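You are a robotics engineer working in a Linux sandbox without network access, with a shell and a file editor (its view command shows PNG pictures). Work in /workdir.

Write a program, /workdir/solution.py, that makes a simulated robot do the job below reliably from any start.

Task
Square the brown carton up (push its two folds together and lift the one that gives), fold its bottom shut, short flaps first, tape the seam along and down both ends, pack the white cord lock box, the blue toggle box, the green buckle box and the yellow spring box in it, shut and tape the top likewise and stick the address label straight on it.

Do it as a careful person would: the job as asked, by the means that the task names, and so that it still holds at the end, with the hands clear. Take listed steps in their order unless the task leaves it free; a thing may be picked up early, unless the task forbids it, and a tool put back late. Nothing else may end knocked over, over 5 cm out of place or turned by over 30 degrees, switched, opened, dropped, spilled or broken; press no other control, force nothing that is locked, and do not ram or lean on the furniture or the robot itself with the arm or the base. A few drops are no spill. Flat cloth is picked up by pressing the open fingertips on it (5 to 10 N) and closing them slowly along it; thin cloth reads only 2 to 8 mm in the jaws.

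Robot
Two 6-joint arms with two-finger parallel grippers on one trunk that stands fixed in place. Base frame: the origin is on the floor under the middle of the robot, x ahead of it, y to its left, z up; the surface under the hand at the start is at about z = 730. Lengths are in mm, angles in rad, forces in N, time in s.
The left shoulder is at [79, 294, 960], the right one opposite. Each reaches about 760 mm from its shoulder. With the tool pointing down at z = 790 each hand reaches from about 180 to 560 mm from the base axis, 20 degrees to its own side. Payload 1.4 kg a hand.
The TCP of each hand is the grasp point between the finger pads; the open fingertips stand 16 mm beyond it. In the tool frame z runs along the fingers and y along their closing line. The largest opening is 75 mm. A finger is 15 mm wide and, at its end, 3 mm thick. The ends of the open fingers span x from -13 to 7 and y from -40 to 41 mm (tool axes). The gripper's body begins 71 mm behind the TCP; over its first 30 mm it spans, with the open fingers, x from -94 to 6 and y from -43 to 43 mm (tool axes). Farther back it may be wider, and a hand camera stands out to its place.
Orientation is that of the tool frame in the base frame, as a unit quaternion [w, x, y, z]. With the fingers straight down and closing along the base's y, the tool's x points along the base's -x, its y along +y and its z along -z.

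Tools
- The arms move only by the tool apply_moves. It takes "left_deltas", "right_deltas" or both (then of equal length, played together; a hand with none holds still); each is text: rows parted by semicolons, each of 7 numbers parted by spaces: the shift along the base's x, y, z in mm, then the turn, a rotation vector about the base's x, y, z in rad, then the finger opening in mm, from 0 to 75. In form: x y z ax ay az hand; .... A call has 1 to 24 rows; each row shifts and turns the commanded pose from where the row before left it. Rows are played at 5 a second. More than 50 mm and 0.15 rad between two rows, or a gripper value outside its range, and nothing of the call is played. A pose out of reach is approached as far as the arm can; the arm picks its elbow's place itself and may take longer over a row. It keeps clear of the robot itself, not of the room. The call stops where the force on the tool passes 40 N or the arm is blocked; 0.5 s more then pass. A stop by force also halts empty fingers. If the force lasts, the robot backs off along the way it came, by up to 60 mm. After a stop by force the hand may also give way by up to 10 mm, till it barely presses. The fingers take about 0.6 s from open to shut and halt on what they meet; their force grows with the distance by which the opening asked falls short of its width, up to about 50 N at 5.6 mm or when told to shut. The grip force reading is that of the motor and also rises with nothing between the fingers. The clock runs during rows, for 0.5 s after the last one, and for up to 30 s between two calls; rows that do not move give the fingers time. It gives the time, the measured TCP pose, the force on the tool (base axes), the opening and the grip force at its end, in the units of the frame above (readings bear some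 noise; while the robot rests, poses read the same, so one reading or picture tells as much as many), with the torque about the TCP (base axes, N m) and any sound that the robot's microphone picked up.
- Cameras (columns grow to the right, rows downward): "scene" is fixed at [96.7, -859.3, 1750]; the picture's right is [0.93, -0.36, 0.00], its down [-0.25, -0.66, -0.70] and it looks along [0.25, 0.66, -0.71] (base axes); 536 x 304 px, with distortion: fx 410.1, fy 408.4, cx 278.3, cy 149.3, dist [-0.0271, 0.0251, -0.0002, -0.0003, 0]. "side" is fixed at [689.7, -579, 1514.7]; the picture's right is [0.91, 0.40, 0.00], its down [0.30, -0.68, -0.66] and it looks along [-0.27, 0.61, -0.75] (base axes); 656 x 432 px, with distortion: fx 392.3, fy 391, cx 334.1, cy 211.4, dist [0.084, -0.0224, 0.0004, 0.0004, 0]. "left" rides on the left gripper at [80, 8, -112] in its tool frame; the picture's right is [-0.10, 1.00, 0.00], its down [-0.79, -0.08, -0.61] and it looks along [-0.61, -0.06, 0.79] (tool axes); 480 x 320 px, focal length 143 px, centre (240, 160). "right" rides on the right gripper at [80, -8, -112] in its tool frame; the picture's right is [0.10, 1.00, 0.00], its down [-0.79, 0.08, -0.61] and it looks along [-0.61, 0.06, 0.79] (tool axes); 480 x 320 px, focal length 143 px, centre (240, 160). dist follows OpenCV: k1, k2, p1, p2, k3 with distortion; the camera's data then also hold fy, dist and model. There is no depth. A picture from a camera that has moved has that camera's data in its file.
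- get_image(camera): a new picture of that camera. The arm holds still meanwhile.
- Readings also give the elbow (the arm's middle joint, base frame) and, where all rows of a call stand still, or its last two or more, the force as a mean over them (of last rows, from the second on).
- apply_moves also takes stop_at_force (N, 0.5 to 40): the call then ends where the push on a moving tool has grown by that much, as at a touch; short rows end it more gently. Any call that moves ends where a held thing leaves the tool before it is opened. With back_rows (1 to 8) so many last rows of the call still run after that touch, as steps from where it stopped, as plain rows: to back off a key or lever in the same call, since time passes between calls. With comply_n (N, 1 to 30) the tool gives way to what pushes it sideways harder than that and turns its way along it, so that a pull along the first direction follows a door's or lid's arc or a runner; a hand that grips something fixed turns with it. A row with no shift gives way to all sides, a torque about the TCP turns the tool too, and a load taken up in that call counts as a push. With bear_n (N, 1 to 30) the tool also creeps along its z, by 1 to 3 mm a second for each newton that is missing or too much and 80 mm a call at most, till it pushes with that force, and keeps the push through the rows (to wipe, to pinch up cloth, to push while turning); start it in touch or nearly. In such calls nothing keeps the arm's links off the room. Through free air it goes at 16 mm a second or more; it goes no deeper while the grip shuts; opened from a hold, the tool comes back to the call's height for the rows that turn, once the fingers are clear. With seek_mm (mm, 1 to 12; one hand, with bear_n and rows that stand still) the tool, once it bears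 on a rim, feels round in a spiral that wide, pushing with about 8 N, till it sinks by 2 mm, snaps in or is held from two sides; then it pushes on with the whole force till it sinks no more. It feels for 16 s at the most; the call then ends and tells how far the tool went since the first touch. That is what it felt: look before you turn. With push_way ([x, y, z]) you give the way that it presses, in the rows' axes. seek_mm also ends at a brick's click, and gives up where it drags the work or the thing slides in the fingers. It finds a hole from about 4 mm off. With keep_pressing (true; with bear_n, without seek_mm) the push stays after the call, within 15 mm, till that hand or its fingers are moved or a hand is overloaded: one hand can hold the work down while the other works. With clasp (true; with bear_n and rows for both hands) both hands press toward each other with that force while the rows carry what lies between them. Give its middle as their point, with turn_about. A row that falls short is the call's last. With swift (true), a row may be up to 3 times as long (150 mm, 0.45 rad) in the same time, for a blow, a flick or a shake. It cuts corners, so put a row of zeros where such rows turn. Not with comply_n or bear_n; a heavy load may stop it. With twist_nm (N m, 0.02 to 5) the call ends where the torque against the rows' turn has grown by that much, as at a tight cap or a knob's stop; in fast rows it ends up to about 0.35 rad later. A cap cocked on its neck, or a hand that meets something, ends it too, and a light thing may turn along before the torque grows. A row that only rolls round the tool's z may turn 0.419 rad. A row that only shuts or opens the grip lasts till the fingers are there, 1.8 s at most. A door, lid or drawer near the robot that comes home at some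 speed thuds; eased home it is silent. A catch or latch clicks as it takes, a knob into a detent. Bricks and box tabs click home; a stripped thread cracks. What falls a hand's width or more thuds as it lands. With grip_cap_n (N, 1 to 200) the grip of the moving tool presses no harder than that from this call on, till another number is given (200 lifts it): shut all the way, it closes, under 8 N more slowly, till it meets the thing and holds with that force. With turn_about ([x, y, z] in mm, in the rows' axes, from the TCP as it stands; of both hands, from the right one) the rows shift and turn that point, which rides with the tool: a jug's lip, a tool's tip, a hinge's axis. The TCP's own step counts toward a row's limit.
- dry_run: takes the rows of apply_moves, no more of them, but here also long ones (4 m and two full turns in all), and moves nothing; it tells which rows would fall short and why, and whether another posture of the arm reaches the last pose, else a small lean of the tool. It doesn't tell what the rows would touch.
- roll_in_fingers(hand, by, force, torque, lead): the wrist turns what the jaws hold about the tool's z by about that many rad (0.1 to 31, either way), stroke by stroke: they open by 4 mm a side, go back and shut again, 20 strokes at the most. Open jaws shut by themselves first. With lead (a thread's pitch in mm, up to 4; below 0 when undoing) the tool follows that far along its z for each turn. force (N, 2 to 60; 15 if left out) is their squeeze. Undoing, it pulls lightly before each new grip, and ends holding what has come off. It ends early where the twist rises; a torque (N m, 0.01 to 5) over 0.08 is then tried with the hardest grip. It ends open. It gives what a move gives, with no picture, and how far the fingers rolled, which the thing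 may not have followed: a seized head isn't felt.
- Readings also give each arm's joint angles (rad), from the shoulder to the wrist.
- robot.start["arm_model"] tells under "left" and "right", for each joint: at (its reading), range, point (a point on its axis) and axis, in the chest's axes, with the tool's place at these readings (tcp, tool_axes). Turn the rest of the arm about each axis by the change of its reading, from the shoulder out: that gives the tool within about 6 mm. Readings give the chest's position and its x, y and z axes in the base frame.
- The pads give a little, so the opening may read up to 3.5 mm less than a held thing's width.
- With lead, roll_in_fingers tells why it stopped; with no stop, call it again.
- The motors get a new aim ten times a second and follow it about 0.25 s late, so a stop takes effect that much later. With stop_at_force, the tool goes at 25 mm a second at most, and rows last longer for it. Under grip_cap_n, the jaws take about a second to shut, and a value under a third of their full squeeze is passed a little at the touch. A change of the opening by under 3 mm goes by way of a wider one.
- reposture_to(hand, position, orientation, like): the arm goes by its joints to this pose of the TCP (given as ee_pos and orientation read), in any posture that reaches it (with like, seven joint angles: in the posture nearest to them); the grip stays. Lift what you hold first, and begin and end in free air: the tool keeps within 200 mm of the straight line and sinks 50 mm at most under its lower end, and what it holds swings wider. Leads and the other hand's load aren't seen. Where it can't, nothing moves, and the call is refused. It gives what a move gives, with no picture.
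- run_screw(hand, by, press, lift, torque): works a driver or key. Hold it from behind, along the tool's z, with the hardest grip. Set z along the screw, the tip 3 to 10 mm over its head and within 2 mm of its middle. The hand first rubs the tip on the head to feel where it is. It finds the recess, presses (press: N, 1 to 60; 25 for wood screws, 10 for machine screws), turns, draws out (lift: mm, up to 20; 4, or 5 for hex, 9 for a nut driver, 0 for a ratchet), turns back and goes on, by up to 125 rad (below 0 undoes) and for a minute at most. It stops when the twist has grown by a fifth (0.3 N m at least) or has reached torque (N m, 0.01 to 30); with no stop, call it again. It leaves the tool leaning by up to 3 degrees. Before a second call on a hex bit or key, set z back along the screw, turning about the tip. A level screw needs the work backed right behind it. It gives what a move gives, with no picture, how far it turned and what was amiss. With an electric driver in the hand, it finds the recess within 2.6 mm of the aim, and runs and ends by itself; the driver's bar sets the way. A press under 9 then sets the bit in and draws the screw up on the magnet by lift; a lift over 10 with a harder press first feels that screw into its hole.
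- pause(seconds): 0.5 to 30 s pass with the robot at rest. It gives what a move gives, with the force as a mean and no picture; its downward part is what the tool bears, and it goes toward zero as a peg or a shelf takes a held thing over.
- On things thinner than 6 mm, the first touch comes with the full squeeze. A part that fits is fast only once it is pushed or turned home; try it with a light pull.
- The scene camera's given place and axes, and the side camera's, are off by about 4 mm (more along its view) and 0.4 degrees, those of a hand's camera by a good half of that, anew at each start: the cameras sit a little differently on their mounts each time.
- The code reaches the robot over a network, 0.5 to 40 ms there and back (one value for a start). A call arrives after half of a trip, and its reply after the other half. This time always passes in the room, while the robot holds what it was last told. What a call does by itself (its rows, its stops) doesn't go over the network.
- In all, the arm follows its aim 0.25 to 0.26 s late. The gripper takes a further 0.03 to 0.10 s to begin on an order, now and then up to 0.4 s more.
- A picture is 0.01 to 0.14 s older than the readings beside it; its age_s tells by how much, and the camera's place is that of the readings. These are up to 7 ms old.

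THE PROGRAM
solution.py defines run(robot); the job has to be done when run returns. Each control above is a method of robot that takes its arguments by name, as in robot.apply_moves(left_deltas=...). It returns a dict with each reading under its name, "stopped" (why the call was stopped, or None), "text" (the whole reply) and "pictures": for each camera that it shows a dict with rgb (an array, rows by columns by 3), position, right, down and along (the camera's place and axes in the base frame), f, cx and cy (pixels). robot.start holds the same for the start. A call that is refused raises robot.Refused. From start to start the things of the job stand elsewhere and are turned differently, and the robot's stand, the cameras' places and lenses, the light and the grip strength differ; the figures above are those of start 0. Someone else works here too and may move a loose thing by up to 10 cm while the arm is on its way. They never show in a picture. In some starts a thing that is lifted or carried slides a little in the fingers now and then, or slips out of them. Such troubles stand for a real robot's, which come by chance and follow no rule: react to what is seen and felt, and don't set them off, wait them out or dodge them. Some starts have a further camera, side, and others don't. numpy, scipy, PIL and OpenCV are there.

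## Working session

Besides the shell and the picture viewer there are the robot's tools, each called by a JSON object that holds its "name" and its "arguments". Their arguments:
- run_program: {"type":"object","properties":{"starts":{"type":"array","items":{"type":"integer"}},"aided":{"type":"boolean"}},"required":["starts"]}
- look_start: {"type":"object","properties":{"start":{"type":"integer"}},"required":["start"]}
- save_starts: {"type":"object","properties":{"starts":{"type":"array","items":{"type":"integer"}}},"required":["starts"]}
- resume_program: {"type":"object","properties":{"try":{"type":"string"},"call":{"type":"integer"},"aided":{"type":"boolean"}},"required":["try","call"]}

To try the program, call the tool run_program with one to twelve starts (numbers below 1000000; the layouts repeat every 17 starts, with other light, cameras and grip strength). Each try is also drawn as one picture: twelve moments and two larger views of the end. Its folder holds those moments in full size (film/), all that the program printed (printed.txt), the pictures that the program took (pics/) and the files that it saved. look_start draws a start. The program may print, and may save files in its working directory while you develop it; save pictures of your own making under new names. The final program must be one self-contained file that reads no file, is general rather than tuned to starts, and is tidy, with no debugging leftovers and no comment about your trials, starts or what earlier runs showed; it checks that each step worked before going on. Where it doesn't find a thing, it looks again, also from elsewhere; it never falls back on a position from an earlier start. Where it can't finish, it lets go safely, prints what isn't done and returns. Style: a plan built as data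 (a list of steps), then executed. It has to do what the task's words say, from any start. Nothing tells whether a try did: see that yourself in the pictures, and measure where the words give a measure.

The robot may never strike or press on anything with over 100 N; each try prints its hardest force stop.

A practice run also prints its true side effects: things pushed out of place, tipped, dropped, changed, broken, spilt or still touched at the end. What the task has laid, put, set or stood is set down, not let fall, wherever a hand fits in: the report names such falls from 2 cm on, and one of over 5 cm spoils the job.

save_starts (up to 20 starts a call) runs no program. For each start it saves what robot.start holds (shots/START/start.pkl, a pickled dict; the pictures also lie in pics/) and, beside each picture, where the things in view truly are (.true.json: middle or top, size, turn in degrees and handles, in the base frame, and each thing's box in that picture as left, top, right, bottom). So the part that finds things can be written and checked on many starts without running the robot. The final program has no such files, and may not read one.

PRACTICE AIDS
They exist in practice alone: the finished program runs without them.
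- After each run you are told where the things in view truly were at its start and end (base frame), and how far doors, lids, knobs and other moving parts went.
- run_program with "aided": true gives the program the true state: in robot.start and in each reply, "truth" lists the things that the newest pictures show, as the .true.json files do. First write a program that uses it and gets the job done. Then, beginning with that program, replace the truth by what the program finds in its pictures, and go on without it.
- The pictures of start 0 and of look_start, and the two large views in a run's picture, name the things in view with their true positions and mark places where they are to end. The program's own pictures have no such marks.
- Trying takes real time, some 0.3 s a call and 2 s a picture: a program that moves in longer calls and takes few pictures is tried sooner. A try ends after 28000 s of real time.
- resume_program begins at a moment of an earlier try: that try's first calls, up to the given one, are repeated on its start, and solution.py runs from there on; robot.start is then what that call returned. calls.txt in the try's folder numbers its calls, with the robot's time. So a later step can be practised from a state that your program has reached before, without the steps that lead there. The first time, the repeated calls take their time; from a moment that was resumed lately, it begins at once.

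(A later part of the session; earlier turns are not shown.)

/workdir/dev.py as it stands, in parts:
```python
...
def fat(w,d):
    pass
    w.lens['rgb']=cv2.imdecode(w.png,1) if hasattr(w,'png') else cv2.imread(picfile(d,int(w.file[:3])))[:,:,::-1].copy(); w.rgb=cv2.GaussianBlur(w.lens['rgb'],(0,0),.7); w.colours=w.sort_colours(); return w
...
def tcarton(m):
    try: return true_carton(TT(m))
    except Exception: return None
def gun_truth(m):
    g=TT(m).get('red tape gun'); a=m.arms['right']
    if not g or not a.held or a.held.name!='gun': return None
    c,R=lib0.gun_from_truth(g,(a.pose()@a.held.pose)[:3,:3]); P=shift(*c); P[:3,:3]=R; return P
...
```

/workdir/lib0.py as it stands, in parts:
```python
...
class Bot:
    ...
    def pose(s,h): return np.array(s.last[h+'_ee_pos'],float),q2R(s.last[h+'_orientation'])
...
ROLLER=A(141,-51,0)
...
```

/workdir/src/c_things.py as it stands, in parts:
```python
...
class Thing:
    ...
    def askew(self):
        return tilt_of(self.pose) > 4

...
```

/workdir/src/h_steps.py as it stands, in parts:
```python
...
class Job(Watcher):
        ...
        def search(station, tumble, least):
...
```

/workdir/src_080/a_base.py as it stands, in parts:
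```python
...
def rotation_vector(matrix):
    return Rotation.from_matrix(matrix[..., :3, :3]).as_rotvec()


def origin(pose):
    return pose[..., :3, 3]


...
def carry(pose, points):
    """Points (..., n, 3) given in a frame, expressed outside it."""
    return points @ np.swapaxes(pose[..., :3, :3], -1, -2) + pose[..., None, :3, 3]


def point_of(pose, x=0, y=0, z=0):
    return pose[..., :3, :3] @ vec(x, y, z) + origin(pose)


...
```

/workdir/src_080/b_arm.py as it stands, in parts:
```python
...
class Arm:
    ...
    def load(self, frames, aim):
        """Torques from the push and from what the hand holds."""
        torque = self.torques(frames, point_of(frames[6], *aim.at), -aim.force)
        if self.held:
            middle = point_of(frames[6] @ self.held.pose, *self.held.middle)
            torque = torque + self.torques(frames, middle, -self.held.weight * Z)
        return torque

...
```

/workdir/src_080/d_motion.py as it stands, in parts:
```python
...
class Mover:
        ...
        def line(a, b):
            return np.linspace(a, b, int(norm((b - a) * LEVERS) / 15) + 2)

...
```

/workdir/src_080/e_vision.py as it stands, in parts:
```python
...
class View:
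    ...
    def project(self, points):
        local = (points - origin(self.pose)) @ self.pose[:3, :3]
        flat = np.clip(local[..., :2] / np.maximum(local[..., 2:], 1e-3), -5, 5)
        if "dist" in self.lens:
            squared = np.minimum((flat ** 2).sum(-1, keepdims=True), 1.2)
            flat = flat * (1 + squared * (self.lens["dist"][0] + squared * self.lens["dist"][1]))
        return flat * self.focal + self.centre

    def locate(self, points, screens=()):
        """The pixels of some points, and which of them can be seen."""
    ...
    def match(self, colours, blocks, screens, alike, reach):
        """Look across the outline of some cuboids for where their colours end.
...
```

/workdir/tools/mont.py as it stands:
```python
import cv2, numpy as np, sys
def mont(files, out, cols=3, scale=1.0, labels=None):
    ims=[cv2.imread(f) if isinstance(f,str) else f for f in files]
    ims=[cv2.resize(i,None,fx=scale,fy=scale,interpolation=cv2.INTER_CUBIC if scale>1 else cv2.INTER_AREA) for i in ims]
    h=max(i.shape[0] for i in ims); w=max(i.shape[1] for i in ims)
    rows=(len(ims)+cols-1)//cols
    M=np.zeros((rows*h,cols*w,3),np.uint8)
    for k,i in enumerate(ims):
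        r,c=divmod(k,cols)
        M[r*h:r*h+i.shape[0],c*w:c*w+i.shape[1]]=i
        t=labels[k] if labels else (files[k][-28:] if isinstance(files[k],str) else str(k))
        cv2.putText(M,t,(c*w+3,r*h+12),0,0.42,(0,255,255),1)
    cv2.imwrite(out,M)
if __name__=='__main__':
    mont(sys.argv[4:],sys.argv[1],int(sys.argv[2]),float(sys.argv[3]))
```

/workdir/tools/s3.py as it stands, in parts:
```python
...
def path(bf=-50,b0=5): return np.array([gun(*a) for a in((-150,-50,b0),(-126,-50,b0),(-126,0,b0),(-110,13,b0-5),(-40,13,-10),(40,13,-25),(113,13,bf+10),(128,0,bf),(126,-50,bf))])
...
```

```bash
cd /workdir && cat src/b_arm.py
```

```text
# ---------------------------------------------------------------------------
# The arms: kinematics, softness and bulk
# ---------------------------------------------------------------------------

ARM_BASE = {"left": shift(60, 300, 960), "right": shift(60, -300, 960)}
LINKS = np.array([[0, 0, 0], [20, 0, 0], [0, 0, 264], [-60, 0, 245], [0, 0, 74], [0, 0, 0]], float)
JOINT_AXES = "zyyyxz"
WRIST_TO_TCP = vec(44, 0, 166.4)
JOINT_LOW = vec(-2.52, -1.48, 0.09, -1.48, 0.09, -2.0)
JOINT_HIGH = vec(2.96, 2.0, 2.99, 1.48, 3.05, 2.0)
STIFFNESS = vec(80, 80, 80, 10, 10, 10)                 # N m / rad, of the motors
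FLEX = vec(0.6, 0.55, 0.65, 5.5, 9.9, 8.0) * 1e-3       # rad / N m, not in the readings
PLAY = vec(0, 0, 0, 1.5, 1.4, 1.3) * 1e-3               # rad, taken up under load
SWING_PLAY = 2.65e-3                                    # rad that the first joint trails
DRAG = vec(5, 10, 10, 8.5, 9, 8) * 1e-3                 # rad that friction holds back
SLACK, SLACK_PER_NEWTON = 22, 4.8                       # mm that a pushing tool may trail its command
SAG = 43                                                # and one that carries something
TIP = 16                                                # fingertips beyond the TCP
TIP_CORNERS = np.array([[x, y, TIP] for x in (-11, 5) for y in (-3, 3)], float)
SHUT_FINGERS = np.array([[x, side * np.interp(z, (-42, -15, TIP), (20, 8, 3)), z]
                         for z in range(TIP, -41, -4) for side in (-1, 1)
                         for x in (6, np.interp(z, (-40, 0, TIP), (-58, -18, -12)))])
OPEN = 75

# The bulk of an arm as balls: x, y, z, radius.
LINK_BALLS = {
    1: [[0, 0, z, 42] for z in (0, 66, 132, 198, 264)],
    2: [[-35, 0, 15, 44]] + [[-60, 0, z, 37] for z in (50, 100, 150, 200)],
    3: [[0, 0, 0, 40], [0, 0, 38, 34], [0, 0, 74, 35], [-45, 0, 74, 35], [-72, 0, 74, 35]],
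}
PALM_BALLS = ([[x, y, -80, 19] for x in (-76, -44, -10) for y in (-26, 26)]
              + [[-44, 0, -105, 32], [-44, 0, -135, 32], [-78, 0, -100, 18], [-8, 0, -72, 18]]
              + [[x, 0, -124, 9] for x in (0, 20, 40, 60)] + [[86, 0, -122, 22]])
FINGER_BALLS = ([[x, 17, -62, 17] for x in (-80, -56, -32, -7)]
                + [[x, 9, -40, 13] for x in (-52, -28, -4)]
                + [[x, 5, -20, 9] for x in (-30, -15, 0)]
                + [[x, 3, -3, 6] for x in (-15, 1)] + [[x, 1.5, 12, 4] for x in (-8, 2)])
BODY_BALLS = sum(map(len, LINK_BALLS.values())) + len(PALM_BALLS) + 2 * (len(FINGER_BALLS) - 4)

# Where the tool is to be, its opening, and the force that it is to exert at a point of its own.
Aim = collections.namedtuple("Aim", "pose gap force at", defaults=(0, np.zeros(3), vec(0, 0, TIP)))

# A commanded pose, the one to rest on if the call ends there (friction holds the arm), and the opening.
Order = collections.namedtuple("Order", "pose rest gap")


def hand_balls(gap):
    """The balls of a hand in the tool frame; the fingertips come last."""
    fingers = [[x, side * (y + gap / 2), z, r] for x, y, z, r in FINGER_BALLS for side in (-1, 1)]
    return np.array(PALM_BALLS + fingers, float)


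class Arm:
    def __init__(self, hand):
        self.hand = hand
        self.signs = np.where([1, 0, 0, 0, 1, 1], SIGN[hand], 1)
        self.base = ARM_BASE[hand]          # where the arm truly stands
        self.offset = np.zeros(6)           # true joint angles less their readings
        self.mount = None                   # the camera in the tool frame
        self.reading = None
        self.command = None                 # the pose that the robot was last told
        self.sure = False                   # whether that pose is known exactly
        self.lead = np.zeros(6)             # how far the command runs ahead, against friction
        self.aim = Aim(None, OPEN)
        self.held = None                    # a Thing whose pose is in the tool frame

    def holding(self, thing):
        twin = copy.copy(self)
        twin.held = thing
        return twin

    def frames(self, q):
        """The frames of the six links and of the tool."""
        angles = np.degrees(q - vec(0, 0, 0, 0, np.pi / 2, 0)) * self.signs
        frames = [self.base]
        for k, axis in enumerate(JOINT_AXES):
            link = turn(axis, angles[..., k])
            link[..., :3, 3] = LINKS[k]
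            frames.append(frames[-1] @ link)
        return frames[1:] + [frames[-1] @ shift(*WRIST_TO_TCP)]

    def tool(self, q):
        return self.frames(q)[-1]

    def told(self, q):
        """The pose that the robot, with its own model, takes these joint angles for."""
        q = np.clip(q, JOINT_LOW + 0.005, JOINT_HIGH - 0.005)
        return ARM_BASE[self.hand] @ inv(self.base) @ self.tool(q)

    def solve(self, pose):
        """Joint angles for tool poses, and how far (rad) they are from any limit."""
        pose = inv(self.base) @ pose
        wrist = point_of(pose, *-WRIST_TO_TCP)
        swing = azimuth(wrist)
        local = turn("z", -swing) @ pose
        pitch = (np.arctan2(local[..., 0, 2], local[..., 2, 2]) + 0.5) % (2 * np.pi) - 0.5
        out = norm(wrist[..., :2], axis=-1) - LINKS[1, 0] - LINKS[4, 2] * np.sin(pitch)
        up = wrist[..., 2] - LINKS[4, 2] * np.cos(pitch)
        span, upper, fore = np.hypot(out, up), norm(LINKS[2]), norm(LINKS[3])
        bend = np.arccos(np.clip((span ** 2 - upper ** 2 - fore ** 2) / (2 * upper * fore), -1, 1))
        shoulder = np.arctan2(out, up) - np.arctan2(fore * np.sin(bend), upper + fore * np.cos(bend))
        elbow = bend - np.arctan2(LINKS[3, 0], LINKS[3, 2])
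        q = self.signs * np.stack([np.radians(swing), shoulder, elbow, pitch - shoulder - elbow,
                                   -np.arcsin(np.clip(local[..., 1, 2], -1, 1)),
                                   np.arctan2(local[..., 1, 0], local[..., 1, 1])], -1)
        q[..., 4] += np.pi / 2
        spare = np.minimum(q - self.offset - JOINT_LOW, JOINT_HIGH - q + self.offset).min(-1)
        return q, np.minimum(spare, (upper + fore - span - 6) / 200)

    def torques(self, frames, point, force, joints=6):
        """Torques (N m) that a force at a point of the arm puts on its first joints."""
        axes = np.stack([frames[k][..., :3, "xyz".index(a)] for k, a in enumerate(JOINT_AXES)], -2)
        levers = point[..., None, :] - np.stack([origin(frame) for frame in frames[:6]], -2)
        moments = np.cross(levers, force[..., None, :])
        return (axes * moments).sum(-1) * self.signs * (np.arange(6) < joints) / 1000

    def load(self, frames, aim):
        """Torques from the push and from what the hand holds."""
        torque = self.torques(frames, point_of(frames[6], *aim.at), -aim.force)
        if self.held:
            middle = point_of(frames[6] @ self.held.pose, *self.held.middle)
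            torque = torque + self.torques(frames, middle, -self.held.weight * Z)
        return torque

    def give(self, frames, load=0):
        """How far the joints give beyond their readings, under weight and load."""
        torque = (load + self.torques(frames, point_of(frames[6], -40, 0, -100), -9 * Z)
                  + self.torques(frames, origin(frames[3]), -10 * Z, 3)
                  + self.torques(frames, origin(frames[2]), -12 * Z, 2))
        return FLEX * torque + PLAY * np.tanh(torque / 0.03)

    def angles(self):
        """The true joint angles."""
        q = self.reading + self.offset
        frames = self.frames(q)
        q[0] -= SWING_PLAY * np.clip(2 * self.lead[0] / DRAG[0], -1, 1)
        return q + self.give(frames, self.load(frames, self.aim))

    def pose(self):
        return self.tool(self.angles())

    def strength(self, aim):
        """How many times an aim's push the arm can give before the robot reports it as blocked."""
        q = self.solve(aim.pose)[0]
        frames = self.frames(q)
        trail = norm(origin(self.tool(q + self.load(frames, aim) / STIFFNESS) - frames[6]), axis=-1)
        push = norm(aim.force, axis=-1)
        return SLACK / np.maximum(trail * (push > 0) - SLACK_PER_NEWTON * push, 1)

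    def settings(self, aim):
        """For an aim: what the joints will read, and what they must be told."""
        q = self.solve(aim.pose)[0]
        frames = self.frames(q)
        load = self.load(frames, aim)
        reading = q - self.offset - self.give(frames, load)
        return reading, reading - load / STIFFNESS

    def order(self, aim):
        """What the robot is told for an aim."""
        reading, told = self.settings(aim)
        told = told + self.lead
        trail = norm(origin(self.tool(told) - self.tool(reading))) * (not aim.force.any())
        return Order(self.told(told), self.told(reading + (told - reading) * SAG / max(trail, SAG)), aim.gap)

    def balls(self, q, gap, held=None):
        """The bulk of the arm, the hand and what it holds, in this order."""
        frames = self.frames(q)
        parts = [carry_balls(frames[k], np.array(balls, float)) for k, balls in LINK_BALLS.items()]
        parts.append(carry_balls(frames[6], hand_balls(gap)))
        if held:
            parts.append(carry_balls(frames[6] @ held.pose, held.balls))
        return np.concatenate(parts, -2)
```

```bash
cd /workdir && cat > tools/rips.py <<'E'
"""rips.py run : per strip, the sounds and lags of the wall phase"""
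import sys,glob,re,numpy as np
for f in sorted(glob.glob('/workdir/runs/%03d_start*/log.txt'%int(sys.argv[1]))):
    L=open(f).read().split('\n'); snd={int(l.split()[1]):l.split('heard:')[1] for l in L if 'heard:' in l}
    for i,l in enumerate(L):
        if ' held right' not in l: continue
        c=[x for x in L[:i] if 'confirm carton' in x][-1]; yaw,sk=map(int,re.search(r'/(\d+) sk(-?\d+)',c).groups()); u=np.array([np.cos(np.radians(yaw)),np.sin(np.radians(yaw)),0]); v=np.cross([0,0,1],u)
        S=[x for x in L[i:i+14] if ' steer ' in x][:3]
        if len(S)<3: continue
        out=''
        for x in S:
            n=int(x.split()[0][1:]); a=np.array(re.findall(r'-?\d+(?=\.)',x),float).reshape(4,3)
            out+=' |%s R%d,%d,%d F%.1f'%(''.join(w.strip()[0] for w in snd.get(n,'-').split(',')),round(a[2]@u),round(a[2]@v),a[2,2],-a[3]@u)
        print(f.split('/')[3][9:],l.split()[0],yaw,'sk',sk,'L%d,%d'%(a[0]@u,a[0]@v),out)
E
python tools/rips.py 80
```

```text
17 #291 117 sk 3 L5,0  |- R-2,0,-1 F5.4 |- R-3,1,-4 F5.4 |- R-3,1,-5 F4.5
17 #364 117 sk 3 L16,0  |- R-3,-1,3 F5.8 |- R-2,3,-3 F4.9 |- R-3,4,-4 F5.4
17 #433 117 sk 3 L15,1  |- R-3,1,0 F4.9 |- R-4,4,-3 F5.4 |r R-2,2,-5 F4.9
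17 #529 132 sk 3 L17,-2  |- R-4,-2,3 F5.6 |r R-4,2,-1 F5.6 |r R-2,3,-4 F4.3
17 #967 122 sk -1 L6,1  |r R-3,-1,3 F5.5 |sr R-4,0,4 F5.0 |r R-3,-1,2 F5.0
17 #1067 142 sk -2 L20,-1  |r R-4,-1,1 F5.8 |sr R-5,0,0 F5.8 |r R-4,1,0 F3.6
18 #275 133 sk 2 L0,0  |- R-4,0,-3 F6.4 |r R-4,3,-6 F4.3 |r R-4,4,-9 F3.6
18 #359 134 sk 2 L14,3  |- R-5,1,0 F4.9 |r R-4,4,-4 F5.7 |r R-4,4,-4 F4.3
18 #843 122 sk -2 L2,12  |r R-4,-1,-2 F5.0 |sr R-4,0,-4 F4.5 |r R-4,0,-5 F4.5
18 #916 122 sk -2 L20,13  |r R-3,-1,-5 F4.5 |rsr R-4,-1,-4 F5.5 |r R-3,-1,-5 F4.5
18 #990 122 sk -2 L20,8  |r R-4,-2,-2 F6.4 |sr R-4,0,-6 F6.7 |r R-4,-1,-6 F5.3
20 #240 126 sk -1 L3,3  |- R-1,0,0 F5.4 |r R-1,-1,-1 F5.0 |r R-1,-1,-2 F4.4
20 #329 133 sk -1 L14,0  |- R-2,-2,2 F5.6 |r R-2,-1,-2 F5.0 |r R-2,-1,-2 F3.6
20 #720 123 sk 2 L4,3  |r R-3,-1,4 F4.7 |sr R-3,2,1 F6.4 |r R-3,2,-1 F3.6
20 #827 133 sk 1 L13,0  |r R-4,1,2 F5.7 |sr R-4,0,0 F5.6 |r R-4,2,-3 F3.6
22 #294 118 sk 2 L-1,-6  |r R-2,-4,4 F6.3 |r R-2,-4,-2 F4.9 |r R-2,-1,-2 F3.1
22 #426 126 sk 3 L15,3  |- R-3,0,1 F6.4 |r R-2,2,-3 F5.8 |r R-2,2,-5 F4.4
22 #844 122 sk -2 L1,2  |r R-1,-1,1 F5.8 |sr R-1,0,0 F5.5 |r R0,-1,0 F3.6
22 #940 136 sk -2 L11,1  |r R-1,-2,-1 F7.1 |sr R-1,-1,-1 F5.7 |r R-1,-1,-2 F4.2
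22 #1010 136 sk -2 L13,1  |r R-1,-2,2 F6.4 |sr R-1,-1,-1 F7.1 |r R-1,-1,-3 F4.2
24 #238 124 sk 2 L6,5  |- R-3,1,-3 F5.8 |r R-4,1,-4 F5.0 |r R-3,1,-5 F4.4
24 #323 134 sk 2 L19,-1  |- R-4,0,0 F7.1 |r R-5,2,-6 F5.0 |r R-4,1,-6 F3.5
24 #805 122 sk -2 L4,4  |r R-3,-1,-2 F6.9 |sr R-4,0,-3 F5.8 |r R-4,0,-4 F5.8
24 #903 127 sk -2 L18,1  |r R-5,-1,-3 F5.0 |sr R-4,-1,-3 F6.8 |r R-4,1,-5 F3.6
25 #241 132 sk -1 L3,0  |- R-1,-2,1 F5.6 |r R0,0,0 F5.0 |r R0,1,-4 F3.5
25 #323 128 sk -1 L18,2  |- R-3,-2,0 F4.2 |r R-2,-2,-2 F4.4 |r R-2,-2,-3 F5.0
25 #647 129 sk 1 L7,0  |r R-3,-3,1 F5.6 |sr R-1,1,-3 F4.8 |r R-2,2,-5 F5.0
25 #767 134 sk 1 L21,1  |r R-3,-1,-2 F7.1 |sr R-3,-1,-4 F4.9 |r R-2,1,-5 F4.2
26 #233 124 sk 2 L5,3  |- R-1,1,-3 F5.0 |r R-1,4,-5 F4.4 |r R-1,6,-8 F4.4
26 #319 136 sk 2 L16,0  |- R-4,1,-1 F4.9 |r R-3,4,-5 F4.9 |r R-2,5,-7 F5.7
26 #621 122 sk -1 L4,4  |r R-1,3,-1 F5.5 |sr R-1,4,-4 F4.5 |r R0,2,-3 F3.9
26 #718 139 sk -2 L18,-2  |r R-1,2,-4 F5.0 |rsr R0,4,-4 F5.7 |r R-1,3,-6 F3.5
29 #240 117 sk 2 L4,5  |- R-4,0,-2 F4.5 |r R-4,2,-5 F4.5 |r R-3,3,-6 F4.5
29 #324 123 sk 3 L16,6  |- R-4,-1,0 F5.5 |r R-4,4,-6 F3.9 |r R-3,2,-6 F4.4
29 #709 121 sk -2 L4,6  |r R-3,3,-2 F4.1 |sr R-2,2,-2 F4.5 |r R-3,2,-3 F4.5
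29 #807 137 sk -2 L18,0  |r R-2,4,-3 F5.0 |rsr R-1,4,-4 F5.0 |r R-2,5,-5 F4.9
30 #235 124 sk -1 L4,1  |- R-2,1,0 F4.2 |r R-1,2,0 F5.0 |r R-1,1,-3 F3.0
30 #325 129 sk -2 L16,2  |- R1,1,0 F5.6 |r R0,2,-4 F3.6 |r R0,2,-5 F4.2
30 #725 122 sk 0 L5,3  |r R-4,0,1 F4.1 |sr R-3,2,-3 F5.3 |r R-3,2,-4 F3.9
30 #829 137 sk 1 L19,0  |r R-1,1,-1 F4.2 |rsr R-1,4,-4 F5.7 |r R-1,5,-5 F4.2
31 #239 140 sk 2 L4,1  |- R-4,3,-6 F5.6 |r R-4,3,-5 F5.0 |r R-4,5,-6 F3.6
31 #325 127 sk 2 L16,2  |- R-4,0,0 F5.0 |r R-3,4,-3 F4.4 |r R-3,5,-4 F3.6
31 #961 114 sk -2 L3,3  |r R-3,0,0 F5.4 |sr R-4,-2,-1 F5.4 |r R-3,-2,0 F4.5
31 #1069 137 sk -1 L14,-1  |r R-4,1,0 F6.4 |sr R-4,-1,-1 F5.7 |r R-4,0,-1 F4.2
```

```bash
cd /workdir && grep -A14 "def gun_from_truth" lib0.py; cat > /tmp/a.py <<'E'
import sys; sys.path[:0]=['/workdir','/workdir/tools']
from dev import *
for f in sorted(glob.glob('/workdir/runs/080_start*/v*righ.pk')):
    o=pickle.load(open(f,'rb')); m=o['m']
    class R: truth=o['truth']
    m.robot=R; G=gun_truth(m); c=tcarton(m); a=m.arms['right']; e=m.things['carton']
    if G is None or c is None: continue
    E=inv(e.pose)@a.pose()@a.held.pose; T=inv(c.pose)@G
    print(f.split('/')[3][9:],o['n'],'true-est',(point_of(T,*ROLLER)-point_of(E,*ROLLER)).round().astype(int),np.degrees(rotation_vector(T@inv(E))).round().astype(int),'sk %.1f %.1f'%(e.skew,c.skew),end=' || ' )
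E
OMP_NUM_THREADS=1 python /tmp/a.py | sed -E 's/ +/ /g; s/true-est//g'
```

```text
def gun_from_truth(g,G0):
    from scipy.optimize import least_squares
    c=A(*g['centre']); hh=A(*g['handles'][0])-c
    def res(w):
        G=rv(w)@G0; t=deg(np.arccos(abs(G[2,2]))) if g['tilt']<=90 else deg(np.arccos(G[2,2]))
        return np.r_[G@A(-93,-17,0)-hh,1.5*(t-g['tilt']),90*(G[:,0]@hd(g['yaw']+90)),w*1.]
    return c,rv(least_squares(res,np.zeros(3)).x)@G0
class Gun:
    def __init__(s,b,h='right'): s.b=b; s.h=h; s.XR=np.diag([1.,-1,-1])
    def see(s,cam='side',update=True):
        b=s.b; b.pic(cam)
        for c in ('scene','left','right'):
            if 'red tape gun' not in b.T: b.wait(.5); b.pic(c)
        p,R=b.pose(s.h); s.c,s.G=gun_from_truth(b.T['red tape gun'],R@s.XR)
        if update: s.XR=R.T@s.G; s.Xp=R.T@(s.c-p)
17 1067  [ 3 -1 1] [0 0 1] sk -2.1 -1.6 || 17 291  [4 1 3] [0 0 1] sk 3.2 2.6 || 17 364  [2 5 0] [0 0 1] sk 3.3 2.6 || 17 433  [ 6 -1 2] [ 0 -1 0] sk 2.8 2.6 || 17 529  [ 2 -3 2] [0 0 1] sk 3.3 2.6 || 17 967  [ 3 -2 3] [0 0 0] sk -1.5 -1.6 || 18 275  [ 2 -3 0] [ 0 0 -1] sk 2.5 2.6 || 18 359  [ 2 0 -1] [0 0 1] sk 2.3 2.6 || 18 843  [4 1 0] [ 0 0 -2] sk -1.8 -1.3 || 18 916  [1 2 0] [0 0 1] sk -1.7 -1.3 || 18 990  [4 4 1] [0 0 1] sk -1.9 -1.3 || 20 240  [ 2 1 -2] [-1 0 1] sk -0.8 -0.9 || 20 329  [4 0 0] [-1 -1 1] sk -1.1 -0.9 || 20 720  [ 3 -2 -1] [-1 0 -1] sk 1.7 0.9 || 20 827  [ 4 -2 1] [-1 0 -1] sk 0.6 0.9 || 22 1010  [ 1 -5 1] [-1 0 0] sk -1.7 -1.6 || 22 294  [ 0 -9 2] [ 0 0 -5] sk 2.5 2.6 || 22 426  [ 2 -16 2] [-4 0 -1] sk 2.7 2.6 || 22 844  [ 1 -1 0] [-1 0 1] sk -1.7 -1.5 || 22 940  [ 1 -7 2] [-1 0 -1] sk -2.0 -1.5 || 24 238  [4 1 0] [-1 0 0] sk 2.2 2.3 || 24 323  [4 0 0] [-1 -1 0] sk 2.3 2.3 || 24 805  [5 1 0] [-1 -1 -1] sk -2.0 -1.5 || 24 903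  [3 2 2] [-1 0 -3] sk -2.2 -1.5 || 25 241  [-1 1 0] [-1 0 -2] sk -1.3 -1.3 || 25 323  [ 2 -1 1] [-1 0 0] sk -1.4 -1.3 || 25 647  [ 0 -2 1] [-1 0 1] sk 1.3 1.3 || 25 767  [ 0 -4 0] [-1 0 -2] sk 1.1 1.3 || 26 233  [-1 2 0] [0 0 2] sk 2.4 2.6 || 26 319  [-1 2 0] [0 0 1] sk 2.3 2.6 || 26 621  [ 0 -3 0] [-1 0 -2] sk -1.3 -1.5 || 26 718  [ 0 -3 0] [ 0 0 -3] sk -2.2 -1.5 || 29 240  [ -1 -22 2] [-6 0 -5] sk 1.9 2.6 || 29 324  [ 0 3 -1] [-1 0 3] sk 2.5 2.6 || 29 709  [ 0 -3 -1] [-1 0 -3] sk -1.8 -1.6 || 29 807  [1 0 0] [-1 -1 -3] sk -2.1 -1.6 || 30 235  [ 1 2 -2] [0 0 1] sk -1.3 -1.1 || 30 325  [ 3 0 -2] [ 0 -1 -1] sk -1.6 -1.0 || 30 725  [ 3 0 -3] [-1 0 2] sk 0.5 1.1 || 30 829  [ 2 -1 -1] [ 0 -1 -1] sk 1.0 1.0 || 31 1069  [ 0 -1 -1] [-1 0 0] sk -1.4 -1.4 || 31 239  [ 3 -16 -6] [-3 0 -4] sk 2.0 2.6 || 31 325  [ 1 0 -3] [ 0 0 -1] sk 1.9 2.6 || 31 961  [ 2 -4 1] [-1 0 -2] sk -1.5 -1.4 || 
```

```bash
cd /workdir && cat > /tmp/a.py <<'E'
import sys; sys.path[:0]=['/workdir','/workdir/tools']
from dev import *
from mont import mont
C=[]
for f in sorted(glob.glob('/workdir/runs/080_start*/v*gun[cs].pk'))[::2]:
    o=pickle.load(open(f,'rb')); t=o['sighting'].thing
    if t.askew(): continue
    for k,v in enumerate(o['views']):
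        e=point_of(inv(t.pose),*origin(v.pose))-vec(125,-60,-29); 
        if v.locate(point_of(t.pose,125,-60,-29)[None])[1][0] and e[1]<-20: C.append((v.focal[0]*e[2]/norm(e)**2,f,k,e.round()))
C.sort(key=lambda c:-c[0]); ims=[];L=[]
for sc,f,k,e in C[:12:4]:
    o=pickle.load(open(f,'rb')); v=fat(o['views'][k],''); t=o['sighting'].thing
    x,y=np.meshgrid(np.arange(50,170,.3),np.arange(30,-90,-.3)); P=carry(t.pose,np.c_[x.ravel(),y.ravel(),x.ravel()*0-27])
    u=v.project(P).reshape(*x.shape,2).astype(np.float32); im=cv2.remap(v.lens['rgb'],u[...,0],u[...,1],cv2.INTER_CUBIC)[:,:,::-1].copy()
    q=lambda x,y:(int((x-50)/.3),int((30-y)/.3))
    cv2.circle(im,q(141,-51),int(12.5/.3),(0,0,255),1); cv2.line(im,q(50,-63.5),q(170,-63.5),(0,255,0),1); ims.append(im); L.append('%.2f %s'%(sc,e))
mont(ims,'/workdir/v/m.png',3,1.0,L)
E
OMP_NUM_THREADS=1 python /tmp/a.py
```

```text
(no output)
```

View /workdir/v/m.png

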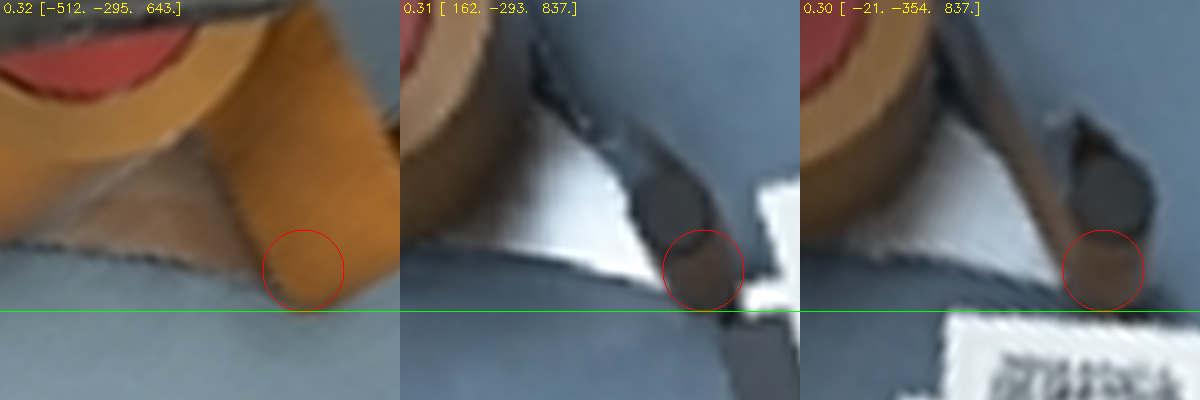

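```bash
cd /workdir && echo 18; tools/lh 80 18 625 750 "confirm (gun|blue|yellow|green|white)|see gun|fold [0-9]"; echo 20; tools/lh 80 20 545 650 "confirm (gun|blue|yellow|green|white)|see gun|fold [0-5]"
```

```text
18
#625 in L[0 -3 3][0 0 0] R[-7 -2 -2][0 0 0]
#631 packed yellow 50/12 lrs 403,57/-1 err [2 1 0] -0.2
== 17 fold the short top flaps #631 1098s
#631 sc 181/10 lrs 404,60/89 sk-3 [-1 23 0 1] err [0 2 0] 1.2 sk-3
#637 cc 136/13 lrs 405,60/89 sk-2 [-1 21 0 1] err [2 2 0] 0.8 sk-3
#639 short held L[3 3 -1][0 -3 4] R[-1 -4 -1][2 -1 9]
#644 sc 141/4 lrs 406,59/89 sk-2 [61 -1 60 0] err [2 2 0] 0.7 sk-3 fl[99 0 57 0]
== 18 fold the far top flap #644 1137s
#644 TROUBLE fold the far top flap: no room for the hands
#653 sc 195/21 lrs 404,59/89 sk-2 [62 0 61 1] err [0 2 0] 0.6 sk-3 fl[99 0 57 0]
#653 clasp 435,60/110 [30, 27]
#659 cc 173/15 lrs 406,59/88 sk-2 [62 -1 57 2] err [2 2 0] 0.3 sk-3 fl[99 nan 57 nan]
#666 sc 189/13 lrs 435,61/107 sk-2 [62 -1 56 1] err [1 2 0] 0.4 sk-3 fl[99 nan 57 nan]
#666 TROUBLE fold the far top flap: the carton does not get to its place
#675 sc 223/8 lrs 435,60/107 sk-3 [62 -1 60 1] err [1 1 0] 0.5 sk-3 fl[99 0 nan 0]
#675 TROUBLE fold the far top flap: the carton does not get to its place
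 !! 680 right hand out of reach, approached as far as the arm can: row 13 (row 13: the arm would meet the robot's body; short by 8.0 mm and 0.017 rad)
#685 sc 245/15 lrs 434,60/107 sk-2 [62 -1 60 1] err [0 2 0] 0.5 sk-3 fl[99 0 57 0]
#685 clasp 405,150/90 [30, 29]
#692 cc 190/17 lrs 435,60/107 sk-3 [62 -1 60 1] err [1 2 0] 0.3 sk-3 fl[99 nan 57 nan]
#699 sc 172/17 lrs 410,149/86 sk-3 [58 -1 60 2] err [1 2 0] 0.3 sk-3 fl[99 nan 57 nan]
#706 cc 109/0 lrs 409,149/86 sk-3 [58 0 60 -1] err [1 2 0] 0.3 sk-3 fl[99 0 57 0]
#714 long held L[0 1 -2][1 0 8] R[1 2 2][1 0 6]
#720 sc 101/2 lrs 400,153/89 sk-3 [90 2 90 50] err [1 2 0] 0.2 sk-3 fl[99 -2 85 51]
== 19 fold the near top flap #720 1292s
#727 cc 100/0 lrs 401,153/89 sk-3 [90 -4 90 51] err [2 2 0] -0.1 sk-3 fl[99 -2 85 51]
#742 long held L[-6 -3 0][1 0 0] R[4 -3 20][-3 -5 19]
#748 sc 116/0 lrs 388,158/94 sk-2 [90 20 90 50] err [1 2 0] 0.4 sk-1 fl[99 22 86 50]
#748 TROUBLE fold the near top flap: not yet as it should be
20
#545 in L[-1 1 -1][0 0 0] R[-1 -2 0][1 0 0]
#551 packed yellow 58/14 lrs 354,15/10 err [-4 2 -2] 2.0 tilt 1
== 17 fold the short top flaps #551 965s
#551 sc 177/7 lrs 364,14/98 sk1 err [-6 1 0] 0.4 sk1
#558 cc 182/9 lrs 365,14/98 sk1 [-1 1 -3 -3] err [-5 1 0] -0.0 sk1
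#560 short held L[0 5 3][1 -4 5] R[1 -6 -1][-1 -2 7]
#565 sc 165/6 lrs 364,15/97 sk1 [92 1 58 -2] err [-6 2 0] -0.2 sk1 fl[100 1 57 0]
== 18 fold the far top flap #565 1004s
#571 cc 125/8 lrs 365,11/97 sk0 [92 1 58 -1] err [-5 -2 0] -0.8 sk1 fl[100 1 57 0]
#576 fold 60 10.3 L[41 4 5][8 1 7] R[21 12 6][0 1 16]
#577 fold 61 12.1 L[41 3 7][9 2 13] R[21 12 6][-1 2 14]
#578 fold 64 13.8 L[40 4 6][9 2 14] R[21 12 6][0 1 15]
#579 fold 65 15.0 L[41 5 8][7 3 18] R[21 12 6][0 2 16]
#580 fold 65 15.0 L[42 5 9][7 3 20] R[21 12 6][-1 2 15]
#581 fold 65 15.0 L[42 5 9][8 3 21] R[21 12 6][0 2 15]
#582 fold 65 15.0 L[42 5 9][8 3 20] R[21 12 6][0 1 15]
#583 fold 65 15.0 L[42 5 9][8 2 21] R[21 12 6][0 2 16]
#584 fold 65 15.0 L[42 5 9][8 3 20] R[21 12 6][-1 1 16]
#585 failed L[43 5 16][8 4 23] R[20 12 6][-1 2 15] true 356,10/101 sk1 [100 1 97 14]
#586 TROUBLE fold the far top flap: the long flap does not fold
#596 sc 206/18 lrs 343,11/104 sk1 [92 1 60 2] err [-6 1 0] -0.1 sk1 fl[100 1 58 2]
#602 cc 113/11 lrs 344,11/104 sk2 [92 -2 61 2] err [-5 1 0] -0.3 sk1 fl[100 1 58 2]
#607 fold 62 9.4 L[41 6 2][7 3 8] R[16 13 5][0 1 16]
#608 fold 71 10.3 L[47 9 -4][9 2 8] R[16 13 5][0 2 16]
#609 fold 90 9.9 L[43 12 -9][6 4 9] R[12 12 5][1 2 16]
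#611 long held L[43 12 -9][5 3 12] R[6 11 4][-1 2 17]
#617 sc 115/8 lrs 284,-13/115 sk3 [90 -6 90 9] err [-6 1 0] -0.5 sk1 fl[100 1 80 10]
#617 TROUBLE fold the far top flap: not yet as it should be
#626 sc 117/2 lrs 285,-15/116 sk1 [90 0 90 10] err [-5 0 0] -0.0 sk1 fl[100 1 80 10]
#626 clasp 405,60/110 [11, 30]
#632 cc 152/18 lrs 283,-14/116 sk1 [90 0 90 7] err [-7 0 0] 0.1 sk1 fl[100 nan 80 10]
#639 sc 182/23 lrs 406,59/108 sk0 [90 0 90 7] err [-7 1 0] -0.1 sk1 fl[100 1 79 nan]
#645 cc 103/13 lrs 409,57/108 sk0 [90 -3 90 9] err [-4 -2 0] 0.1 sk1 fl[100 1 79 9]
#649 fold 84 6.0 L[-9 -1 -6][1 -1 3] R[-1 3 6][-2 -1 20]
```

```bash
cd /workdir && echo 31; tools/lh 80 31 655 880 "confirm (gun|blue|yellow|green|white)|see gun|fold [0-4]"; echo 18;  tools/lh 80 18 128 175 "confirm (gun|blue|yellow|green|white)|see gun|fold [0-5]"
```

```text
31
#658 packed yellow 37/28 lrs 460,104/8 err [8 1 -5] -3.1
== 17 fold the short top flaps #658 1199s
#658 sc 186/14 lrs 466,102/101 sk-1 [-3 3 2 0] err [5 -4 0] 0.6 sk-3
#665 cc 146/14 lrs 467,104/100 sk-2 err [6 -3 0] -0.0 sk-3
#668 short held L[-1 4 -1][2 -4 4] R[-6 -8 0][0 0 10]
#673 sc 143/18 lrs 466,103/100 sk-2 [92 -1 58 -1] err [6 -3 0] -0.1 sk-2 fl[100 0 57 0]
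== 18 fold the far top flap #673 1246s
#679 cc 116/17 lrs 467,103/100 sk-4 [92 -1 56 0] err [6 -4 0] -0.2 sk-2 fl[100 0 57 0]
#684 fold 52 10.4 L[29 10 7][7 2 7] R[13 11 5][0 3 15]
#685 fold 53 12.3 L[31 11 7][8 1 9] R[13 11 5][1 2 16]
#686 fold 55 14.0 L[32 12 5][9 1 10] R[13 11 5][0 2 16]
#687 fold 58 15.0 L[32 12 4][8 2 11] R[12 11 5][-1 2 15]
#688 fold 59 15.0 L[34 14 5][9 1 10] R[13 11 5][0 2 15]
 !! 689 stopped in row 2 (left hand): the arm was blocked
 !! 689 stop left trail 130mm 29deg F[3 0 2] push [-4 -1 -13]
 !! 689 stop right trail 117mm 23deg F[1 0 2] push [2 0 -15]
#689 TROUBLE fold the far top flap: the arm stopped (stopped in row 2 (left hand): the arm was blocked
#702 sc 208/12 lrs 434,101/112 sk-3 [92 -2 57 13] err [4 -4 0] -0.6 sk-2 fl[100 0 nan 12]
#702 clasp 555,60/106 [30, 21]
#709 cc 168/31 lrs 436,104/113 sk-2 [92 -1 66 12] err [6 0 0] -0.1 sk-2 fl[100 nan 66 nan]
#716 sc 194/13 lrs 558,64/105 sk-2 [92 -1 65 11] err [6 -2 0] -0.1 sk-3 fl[100 0 66 nan]
#716 clasp 465,105/100 [30, 25]
#722 cc 216/7 lrs 558,64/105 sk-2 [92 -1 64 12] err [6 -2 0] -0.1 sk-3 fl[100 nan 66 nan]
#729 sc 185/26 lrs 463,106/98 sk-2 [92 -1 65 12] err [6 -1 0] -0.0 sk-3 fl[100 nan 66 nan]
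#735 cc 128/7 lrs 462,103/98 sk-2 [92 -2 66 11] err [5 -4 0] -0.3 sk-3 fl[100 0 66 12]
#738 fold 54 7.0 L[22 6 9][6 2 7] R[15 11 5][-1 1 16]
#739 fold 58 8.5 L[25 6 12][5 2 8] R[15 11 4][-1 1 15]
#740 fold 64 9.8 L[25 7 9][6 1 7] R[15 11 4][-1 1 17]
#741 fold 67 11.4 L[31 10 8][6 1 9] R[13 11 4][0 2 16]
#742 fold 65 13.7 L[39 11 7][7 2 12] R[12 11 4][0 2 15]
 !! 743 stopped in row 2 (left hand): the arm was blocked (hand on something outside)
 !! 743 stop left trail 125mm 27deg F[1 -1 1] push [-3 0 -13]
 !! 743 stop right trail 111mm 21deg F[1 0 2] push [1 0 -15]
#743 TROUBLE fold the far top flap: the arm stopped (stopped in row 2 (left hand): the arm was blocked (hand on something outside)
#756 sc 214/33 lrs 442,99/105 sk-3 [92 -4 64 27] err [3 -3 0] -0.7 sk-3 fl[100 0 78 24]
#756 clasp 495,150/90 [30, 30]
#763 cc 228/12 lrs 445,101/106 sk-2 [92 -1 78 24] err [6 -1 0] -0.1 sk-3 fl[100 0 78 nan]
#770 sc 223/17 lrs 500,153/90 sk-2 [92 -1 76 24] err [6 0 0] -0.1 sk-3 fl[100 nan 78 nan]
#776 cc 87/6 lrs 500,148/90 sk-4 [0 -1 77 24] err [6 -5 0] 0.1 sk-3 fl[100 0 78 24]
 !! 778 stopped in row 5 (right hand): the arm was blocked (hand on something outside)
 !! 778 stop left trail 38mm 9deg F[2 -1 1] push [-7 0 -3]
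 !! 778 stop right trail 119mm 21deg F[0 1 2] push [3 0 -14]
#778 TROUBLE fold the far top flap: the arm stopped (stopped in row 5 (right hand): the arm was blocked (hand on something outside)
#791 sc 246/13 lrs 489,151/91 sk-3 [90 -3 77 27] err [3 -3 0] -1.1 sk-3 fl[99 0 78 24]
#791 clasp 465,105/100 [30, 30]
#799 cc 222/15 lrs 493,152/92 sk-2 [90 -1 77 22] err [6 -2 0] -0.1 sk-3 fl[99 0 78 nan]
#806 sc 217/14 lrs 468,105/101 sk-2 [90 -1 77 22] err [6 -2 0] 0.0 sk-3 fl[99 0 77 nan]
#806 clasp 495,105/120 [30, 30]
#812 cc 196/20 lrs 468,105/101 sk-2 [90 -1 74 24] err [6 -1 0] -0.2 sk-3 fl[99 nan 77 nan]
#819 sc 180/25 lrs 495,108/119 sk-2 [90 -2 73 23] err [6 -1 0] -0.1 sk-3 fl[99 0 77 nan]
#819 clasp 465,105/100 [30, 30]
#825 cc 178/21 lrs 495,108/119 sk-2 [90 -2 78 23] err [5 -1 0] -0.4 sk-3 fl[99 nan 77 nan]
#832 sc 201/23 lrs 464,106/96 sk-2 [90 -1 76 21] err [6 -1 0] -0.3 sk-3 fl[99 nan 77 nan]
#839 cc 121/2 lrs 463,102/96 sk-3 [90 -1 76 22] err [5 -5 0] -0.4 sk-3 fl[99 0 77 23]
#841 fold 57 6.0 L[-28 -3 -9][4 0 2] R[18 10 5][-2 2 13]
#842 fold 90 6.0 L[-26 2 -17][0 1 2] R[18 11 5][1 2 15]
#844 long held L[-22 4 -18][-2 0 6] R[8 12 5][-1 1 16]
#850 sc 89/3 lrs 480,97/91 sk-5 [90 0 90 28] err [9 -4 0] -2.3 sk-3 fl[99 0 80 29]
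#850 TROUBLE fold the far top flap: not yet as it should be
#859 sc 220/19 lrs 477,99/94 sk-3 [90 -3 90 31] err [5 -3 0] -0.2 sk-3 fl[99 0 80 29]
#859 clasp 495,105/120 [30, 30]
#865 cc 209/12 lrs 477,100/94 sk-2 [90 -1 90 29] err [6 -2 0] -0.2 sk-3 fl[99 nan 80 nan]
#872 sc 211/13 lrs 494,109/119 sk-2 [90 -2 90 31] err [6 -1 0] 0.0 sk-3 fl[99 nan 81 31]
#879 cc 135/5 lrs 494,107/119 sk-4 [90 0 90 30] err [6 -3 0] -0.2 sk-3 fl[99 0 81 31]
18
#130 short held L[-3 5 1][0 -5 4] R[-1 -5 0][1 3 3]
#135 sc 179/21 lrs 434,-97/85 sk0 [92 -1 92 2] err [3 3 0] 0.7 sk-1 fl[100 0 100 0]
== 5 fold the far bottom flap #135 279s
#142 cc 108/19 lrs 434,-99/85 sk-2 [92 -2 92 4] err [4 1 0] 0.4 sk-1 fl[100 0 100 0]
#147 fold 90 6.0 L[20 3 8][-1 1 0] R[-31 -4 -25][1 0 2]
#149 long held L[2 -4 3][0 1 0] R[-11 -7 -20][0 0 4]
#155 sc 111/12 lrs 464,-99/80 sk0 [90 -3 90 34] err [4 2 0] 0.7 sk0 fl[99 0 100 36]
#155 TROUBLE fold the far bottom flap: not yet as it should be
#165 sc 217/27 lrs 462,-98/80 sk1 [90 -1 90 36] err [2 2 0] 0.5 sk0 fl[99 0 100 35]
== 6 fold the near bottom flap #165 342s
#173 cc 82/9 lrs 464,-99/81 sk1 [90 -3 90 35] err [3 1 0] 1.8 sk0 fl[99 0 100 35]
```

```bash
cd /workdir && cat > tools/folds.py <<'E'
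"""folds.py run steps : the long flap folds in carton axes (v = toward the robot)"""
import sys,glob,re,numpy as np
for f in sorted(glob.glob('/workdir/runs/%03d_start*/log.txt'%int(sys.argv[1]))):
    step=None; out=None
    for l in open(f):
        if l.startswith('=='): step=l.split()[1]
        if step not in sys.argv[2:]: continue
        if 'confirm carton' in l:
            x,y,yaw=map(int,re.search(r'(\d+),(-?\d+)/(\d+)',l).groups()); u=np.array([np.cos(np.radians(yaw)),np.sin(np.radians(yaw)),0]); M=np.array([u,np.cross([0,0,1],u),[0,0,1]]); k=0; out=None
        if re.match(r'#\d+ \d+s (fold|long held)',l):
            a=(np.array(re.findall(r'-?\d+(?=\.[ \]])',l[l.index('L['):]),float).reshape(4,3)@M.T).round().astype(int); k+=1
            out=out or '%s/%s %d,%d/%d'%(f.split('/')[3][9:],step,x,y,yaw)
            if k<3 or 'held' in l: out+=' |%s L%d,%d f%d,%d R%d,%d f%d,%d'%(l.split()[3][:2],*a[:,1:].ravel())
            else: out+=' '+l.split()[3]
        if 'see carton' in l and out:
            m=re.search(r'(\d+),(-?\d+)/(\d+)',l); print(out,'=> %+d,%+d/%+d'%tuple(np.array(m.groups(),int)-(x,y,yaw)),re.sub(r'[ .]+',' ',l[l.find('fl['):].strip())); out=None
E
python tools/folds.py 80 18 | cut -c1-230; echo; python tools/folds.py 80 19 | cut -c1-200
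```

```text
17/18 406,16/110 |21 L1,-6 f-8,3 R-1,1 f2,16 |53 L13,-7 f-4,3 R0,1 f2,15 79 90 |he L3,-1 f0,9 R0,1 f0,17 => +1,+1/+0 fl[100 0 85 51 ]
18/18 409,149/86 |35 L14,-12 f-6,3 R-3,3 f-1,6 |47 L-9,0 f-8,3 R-2,3 f1,9 60 80 90 |he L0,-2 f-1,8 R-1,2 f-1,6 => -9,+4/+3 fl[99 -2 85 51 ]
20/18 365,11/97 |46 L8,-5 f-7,4 R-23,6 f1,14 |52 L-33,7 f-7,5 R-22,6 f0,15 57 60 61 64 65 65 65 65 65 65 => -22,+0/+7 fl[100 1 58 2 ]
20/18 344,11/104 |41 L8,-6 f-7,3 R-20,5 f1,14 |55 L-28,0 f-9,5 R-21,5 f0,15 59 62 71 90 |he L-45,-9 f-6,12 R-8,4 f0,17 => -60,-24/+11 fl[100 1 80 10 ]
20/18 409,57/108 |29 L13,-3 f-4,4 R1,6 f5,18 |59 L15,-5 f-3,2 R0,6 f2,20 84 |he L6,0 f0,10 R1,5 f0,19 => -1,+0/-1 fl[100 1 88 52 ]
22/18 436,58/99 |26 L4,-5 f-8,3 R-3,3 f4,16 |57 L11,-6 f-3,4 R-3,3 f2,18 90 |he L18,-5 f2,9 R-4,3 f-1,18 => +0,-1/+0 fl[100 0 85 51 ]
24/18 435,14/107 |16 L-2,-10 f-9,2 R1,0 f2,18 |36 L-2,-11 f-7,2 R1,0 f2,18 71 90 |he L5,1 f0,10 R1,0 f1,16 => +1,+1/+0 fl[100 1 85 51 ]
25/18 404,60/100 |27 L2,-9 f-8,3 R-6,5 f4,19 |48 L-8,-8 f-8,2 R-6,4 f2,20 67 81 |he L-15,-1 f-2,9 R-6,5 f1,19 => -1,+0/-1 fl[99 1 88 53 ]
26/18 373,14/101 |41 L8,-5 f-6,2 R-20,4 f1,15 |66 L-3,1 f-5,5 R-20,3 f-1,16 83 |he L-3,-3 f0,8 R-8,3 f0,16 => -12,-3/+3 fl[100 0 85 51 ]
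29/18 346,13/99 |30 L10,-8 f-6,2 R-2,3 f4,20 |56 L3,-8 f-5,4 R-2,3 f3,21 81 |he L-5,-4 f-3,11 R-1,4 f1,20 => +0,-1/-1 fl[100 0 85 51 ]
30/18 376,17/100 |39 L6,-5 f-6,3 R-18,5 f1,14 |66 L-1,-1 f-5,6 R-18,5 f1,16 86 |he L-1,-3 f0,8 R-7,4 f-1,17 => -10,-2/+2 fl[100 1 88 52 ]
31/18 467,103/100 |39 L7,-6 f-7,2 R-15,4 f2,14 |46 L-24,9 f-6,6 R-15,5 f1,16 49 52 53 55 58 59 => -33,-2/+12 fl[100 0 nan 12 ]
31/18 462,103/98 |47 L11,-11 f-7,2 R-17,5 f0,14 |54 L-23,9 f-6,7 R-16,5 f1,16 58 64 67 65 => -20,-4/+7 fl[100 0 78 24 ]
31/18 463,102/96 |57 L28,-9 f-4,2 R-19,5 f2,13 |90 L26,-17 f0,2 R-19,5 f-1,15 |he L21,-18 f2,6 R-9,5 f1,16 => +17,-5/-5 fl[99 0 80 29 ]
31/18 494,107/119 |63 L40,-23 f-2,0 R-5,4 f2,18 |90 L3,-10 f-2,5 R-5,4 f1,14 |he L1,0 f1,12 R-5,3 f-1,13 => +1,+0/+0 fl[99 0 85 51 ]

17/19 406,16/109 |15 L-2,-2 f-8,0 R3,-1 f9,1 |22 L-2,-1 f-9,0 R9,2 f9,2 38 60 82 |he L-2,-1 f-2,0 R3,-1 f-1,9 => -1,+1/+1 fl[100 52 88 51 ]
18/19 401,153/89 |24 L3,-1 f-8,0 R-4,-10 f8,2 |31 L4,-1 f-6,0 R19,-6 f9,2 57 78 76 76 77 76 76 76 76 76 |he L6,0 f-1,0 R-4,20 f3,19 => -13,+5/+5 fl[99 22 86 50 ]
18/19 406,58/90 |67 L41,-1 f-2,0 R-45,-4 f2,1 |90 L13,-1 f1,0 R-1,-4 f2,6 |he L3,2 f0,0 R-1,1 f2,9 => -43,+1/-4 fl[98 38 87 53 ]
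20/19 409,58/108 |23 L2,-3 f-8,-1 R-4,-4 f8,1 |42 L2,-2 f-6,-3 R3,-3 f7,2 58 73 88 |he L0,-2 f-1,0 R9,2 f2,10 => -2,-1/+0 fl[100 53 88 52 ]
22/19 436,57/99 |15 L1,0 f-8,0 R4,-1 f8,3 |31 L1,0 f-9,0 R5,-2 f8,2 54 77 90 |he L0,0 f0,0 R1,-1 f1,10 => -2,+2/+0 fl[100 52 88 51 ]
24/19 437,13/107 |25 L2,-4 f-9,0 R-4,-6 f8,1 |39 L2,-3 f-7,-1 R9,-3 f8,4 60 79 90 |he L2,-2 f0,0 R10,-3 f2,10 => -3,-1/+1 fl[100 52 88 51 ]
25/19 402,62/100 |23 L1,-4 f-9,-2 R-3,-4 f8,2 |41 L0,-4 f-8,-2 R3,-3 f8,2 57 77 88 |he L-1,-3 f-1,0 R9,1 f1,12 => -1,+0/+0 fl[99 53 88 52 ]
26/19 363,10/105 |18 L1,-3 f-6,-2 R2,-4 f8,2 |28 L1,-3 f-7,-1 R9,-1 f9,2 45 67 88 |he L0,-2 f0,-1 R7,-1 f1,11 => -1,+1/+0 fl[100 52 88 50 ]
29/19 345,13/98 |19 L2,-5 f-9,-1 R2,-7 f9,1 |27 L3,-5 f-8,-1 R14,-2 f9,3 42 67 90 |he L1,-4 f-1,0 R5,-1 f0,12 => -2,+0/+1 fl[100 52 88 51 ]
30/19 366,13/103 |23 L3,-2 f-7,0 R-1,-5 f7,2 |39 L3,-2 f-7,-1 R7,-3 f8,2 59 79 89 |he L2,-2 f0,-1 R6,0 f1,11 => -2,+0/+0 fl[100 53 88 52 ]
31/19 467,12/98 |15 L2,-3 f-9,0 R5,-2 f8,3 |28 L2,-3 f-9,1 R8,-3 f8,3 55 82 |he L1,-2 f0,0 R-5,1 f1,9 => -6,-1/+4 fl[99 52 88 51 ]
```

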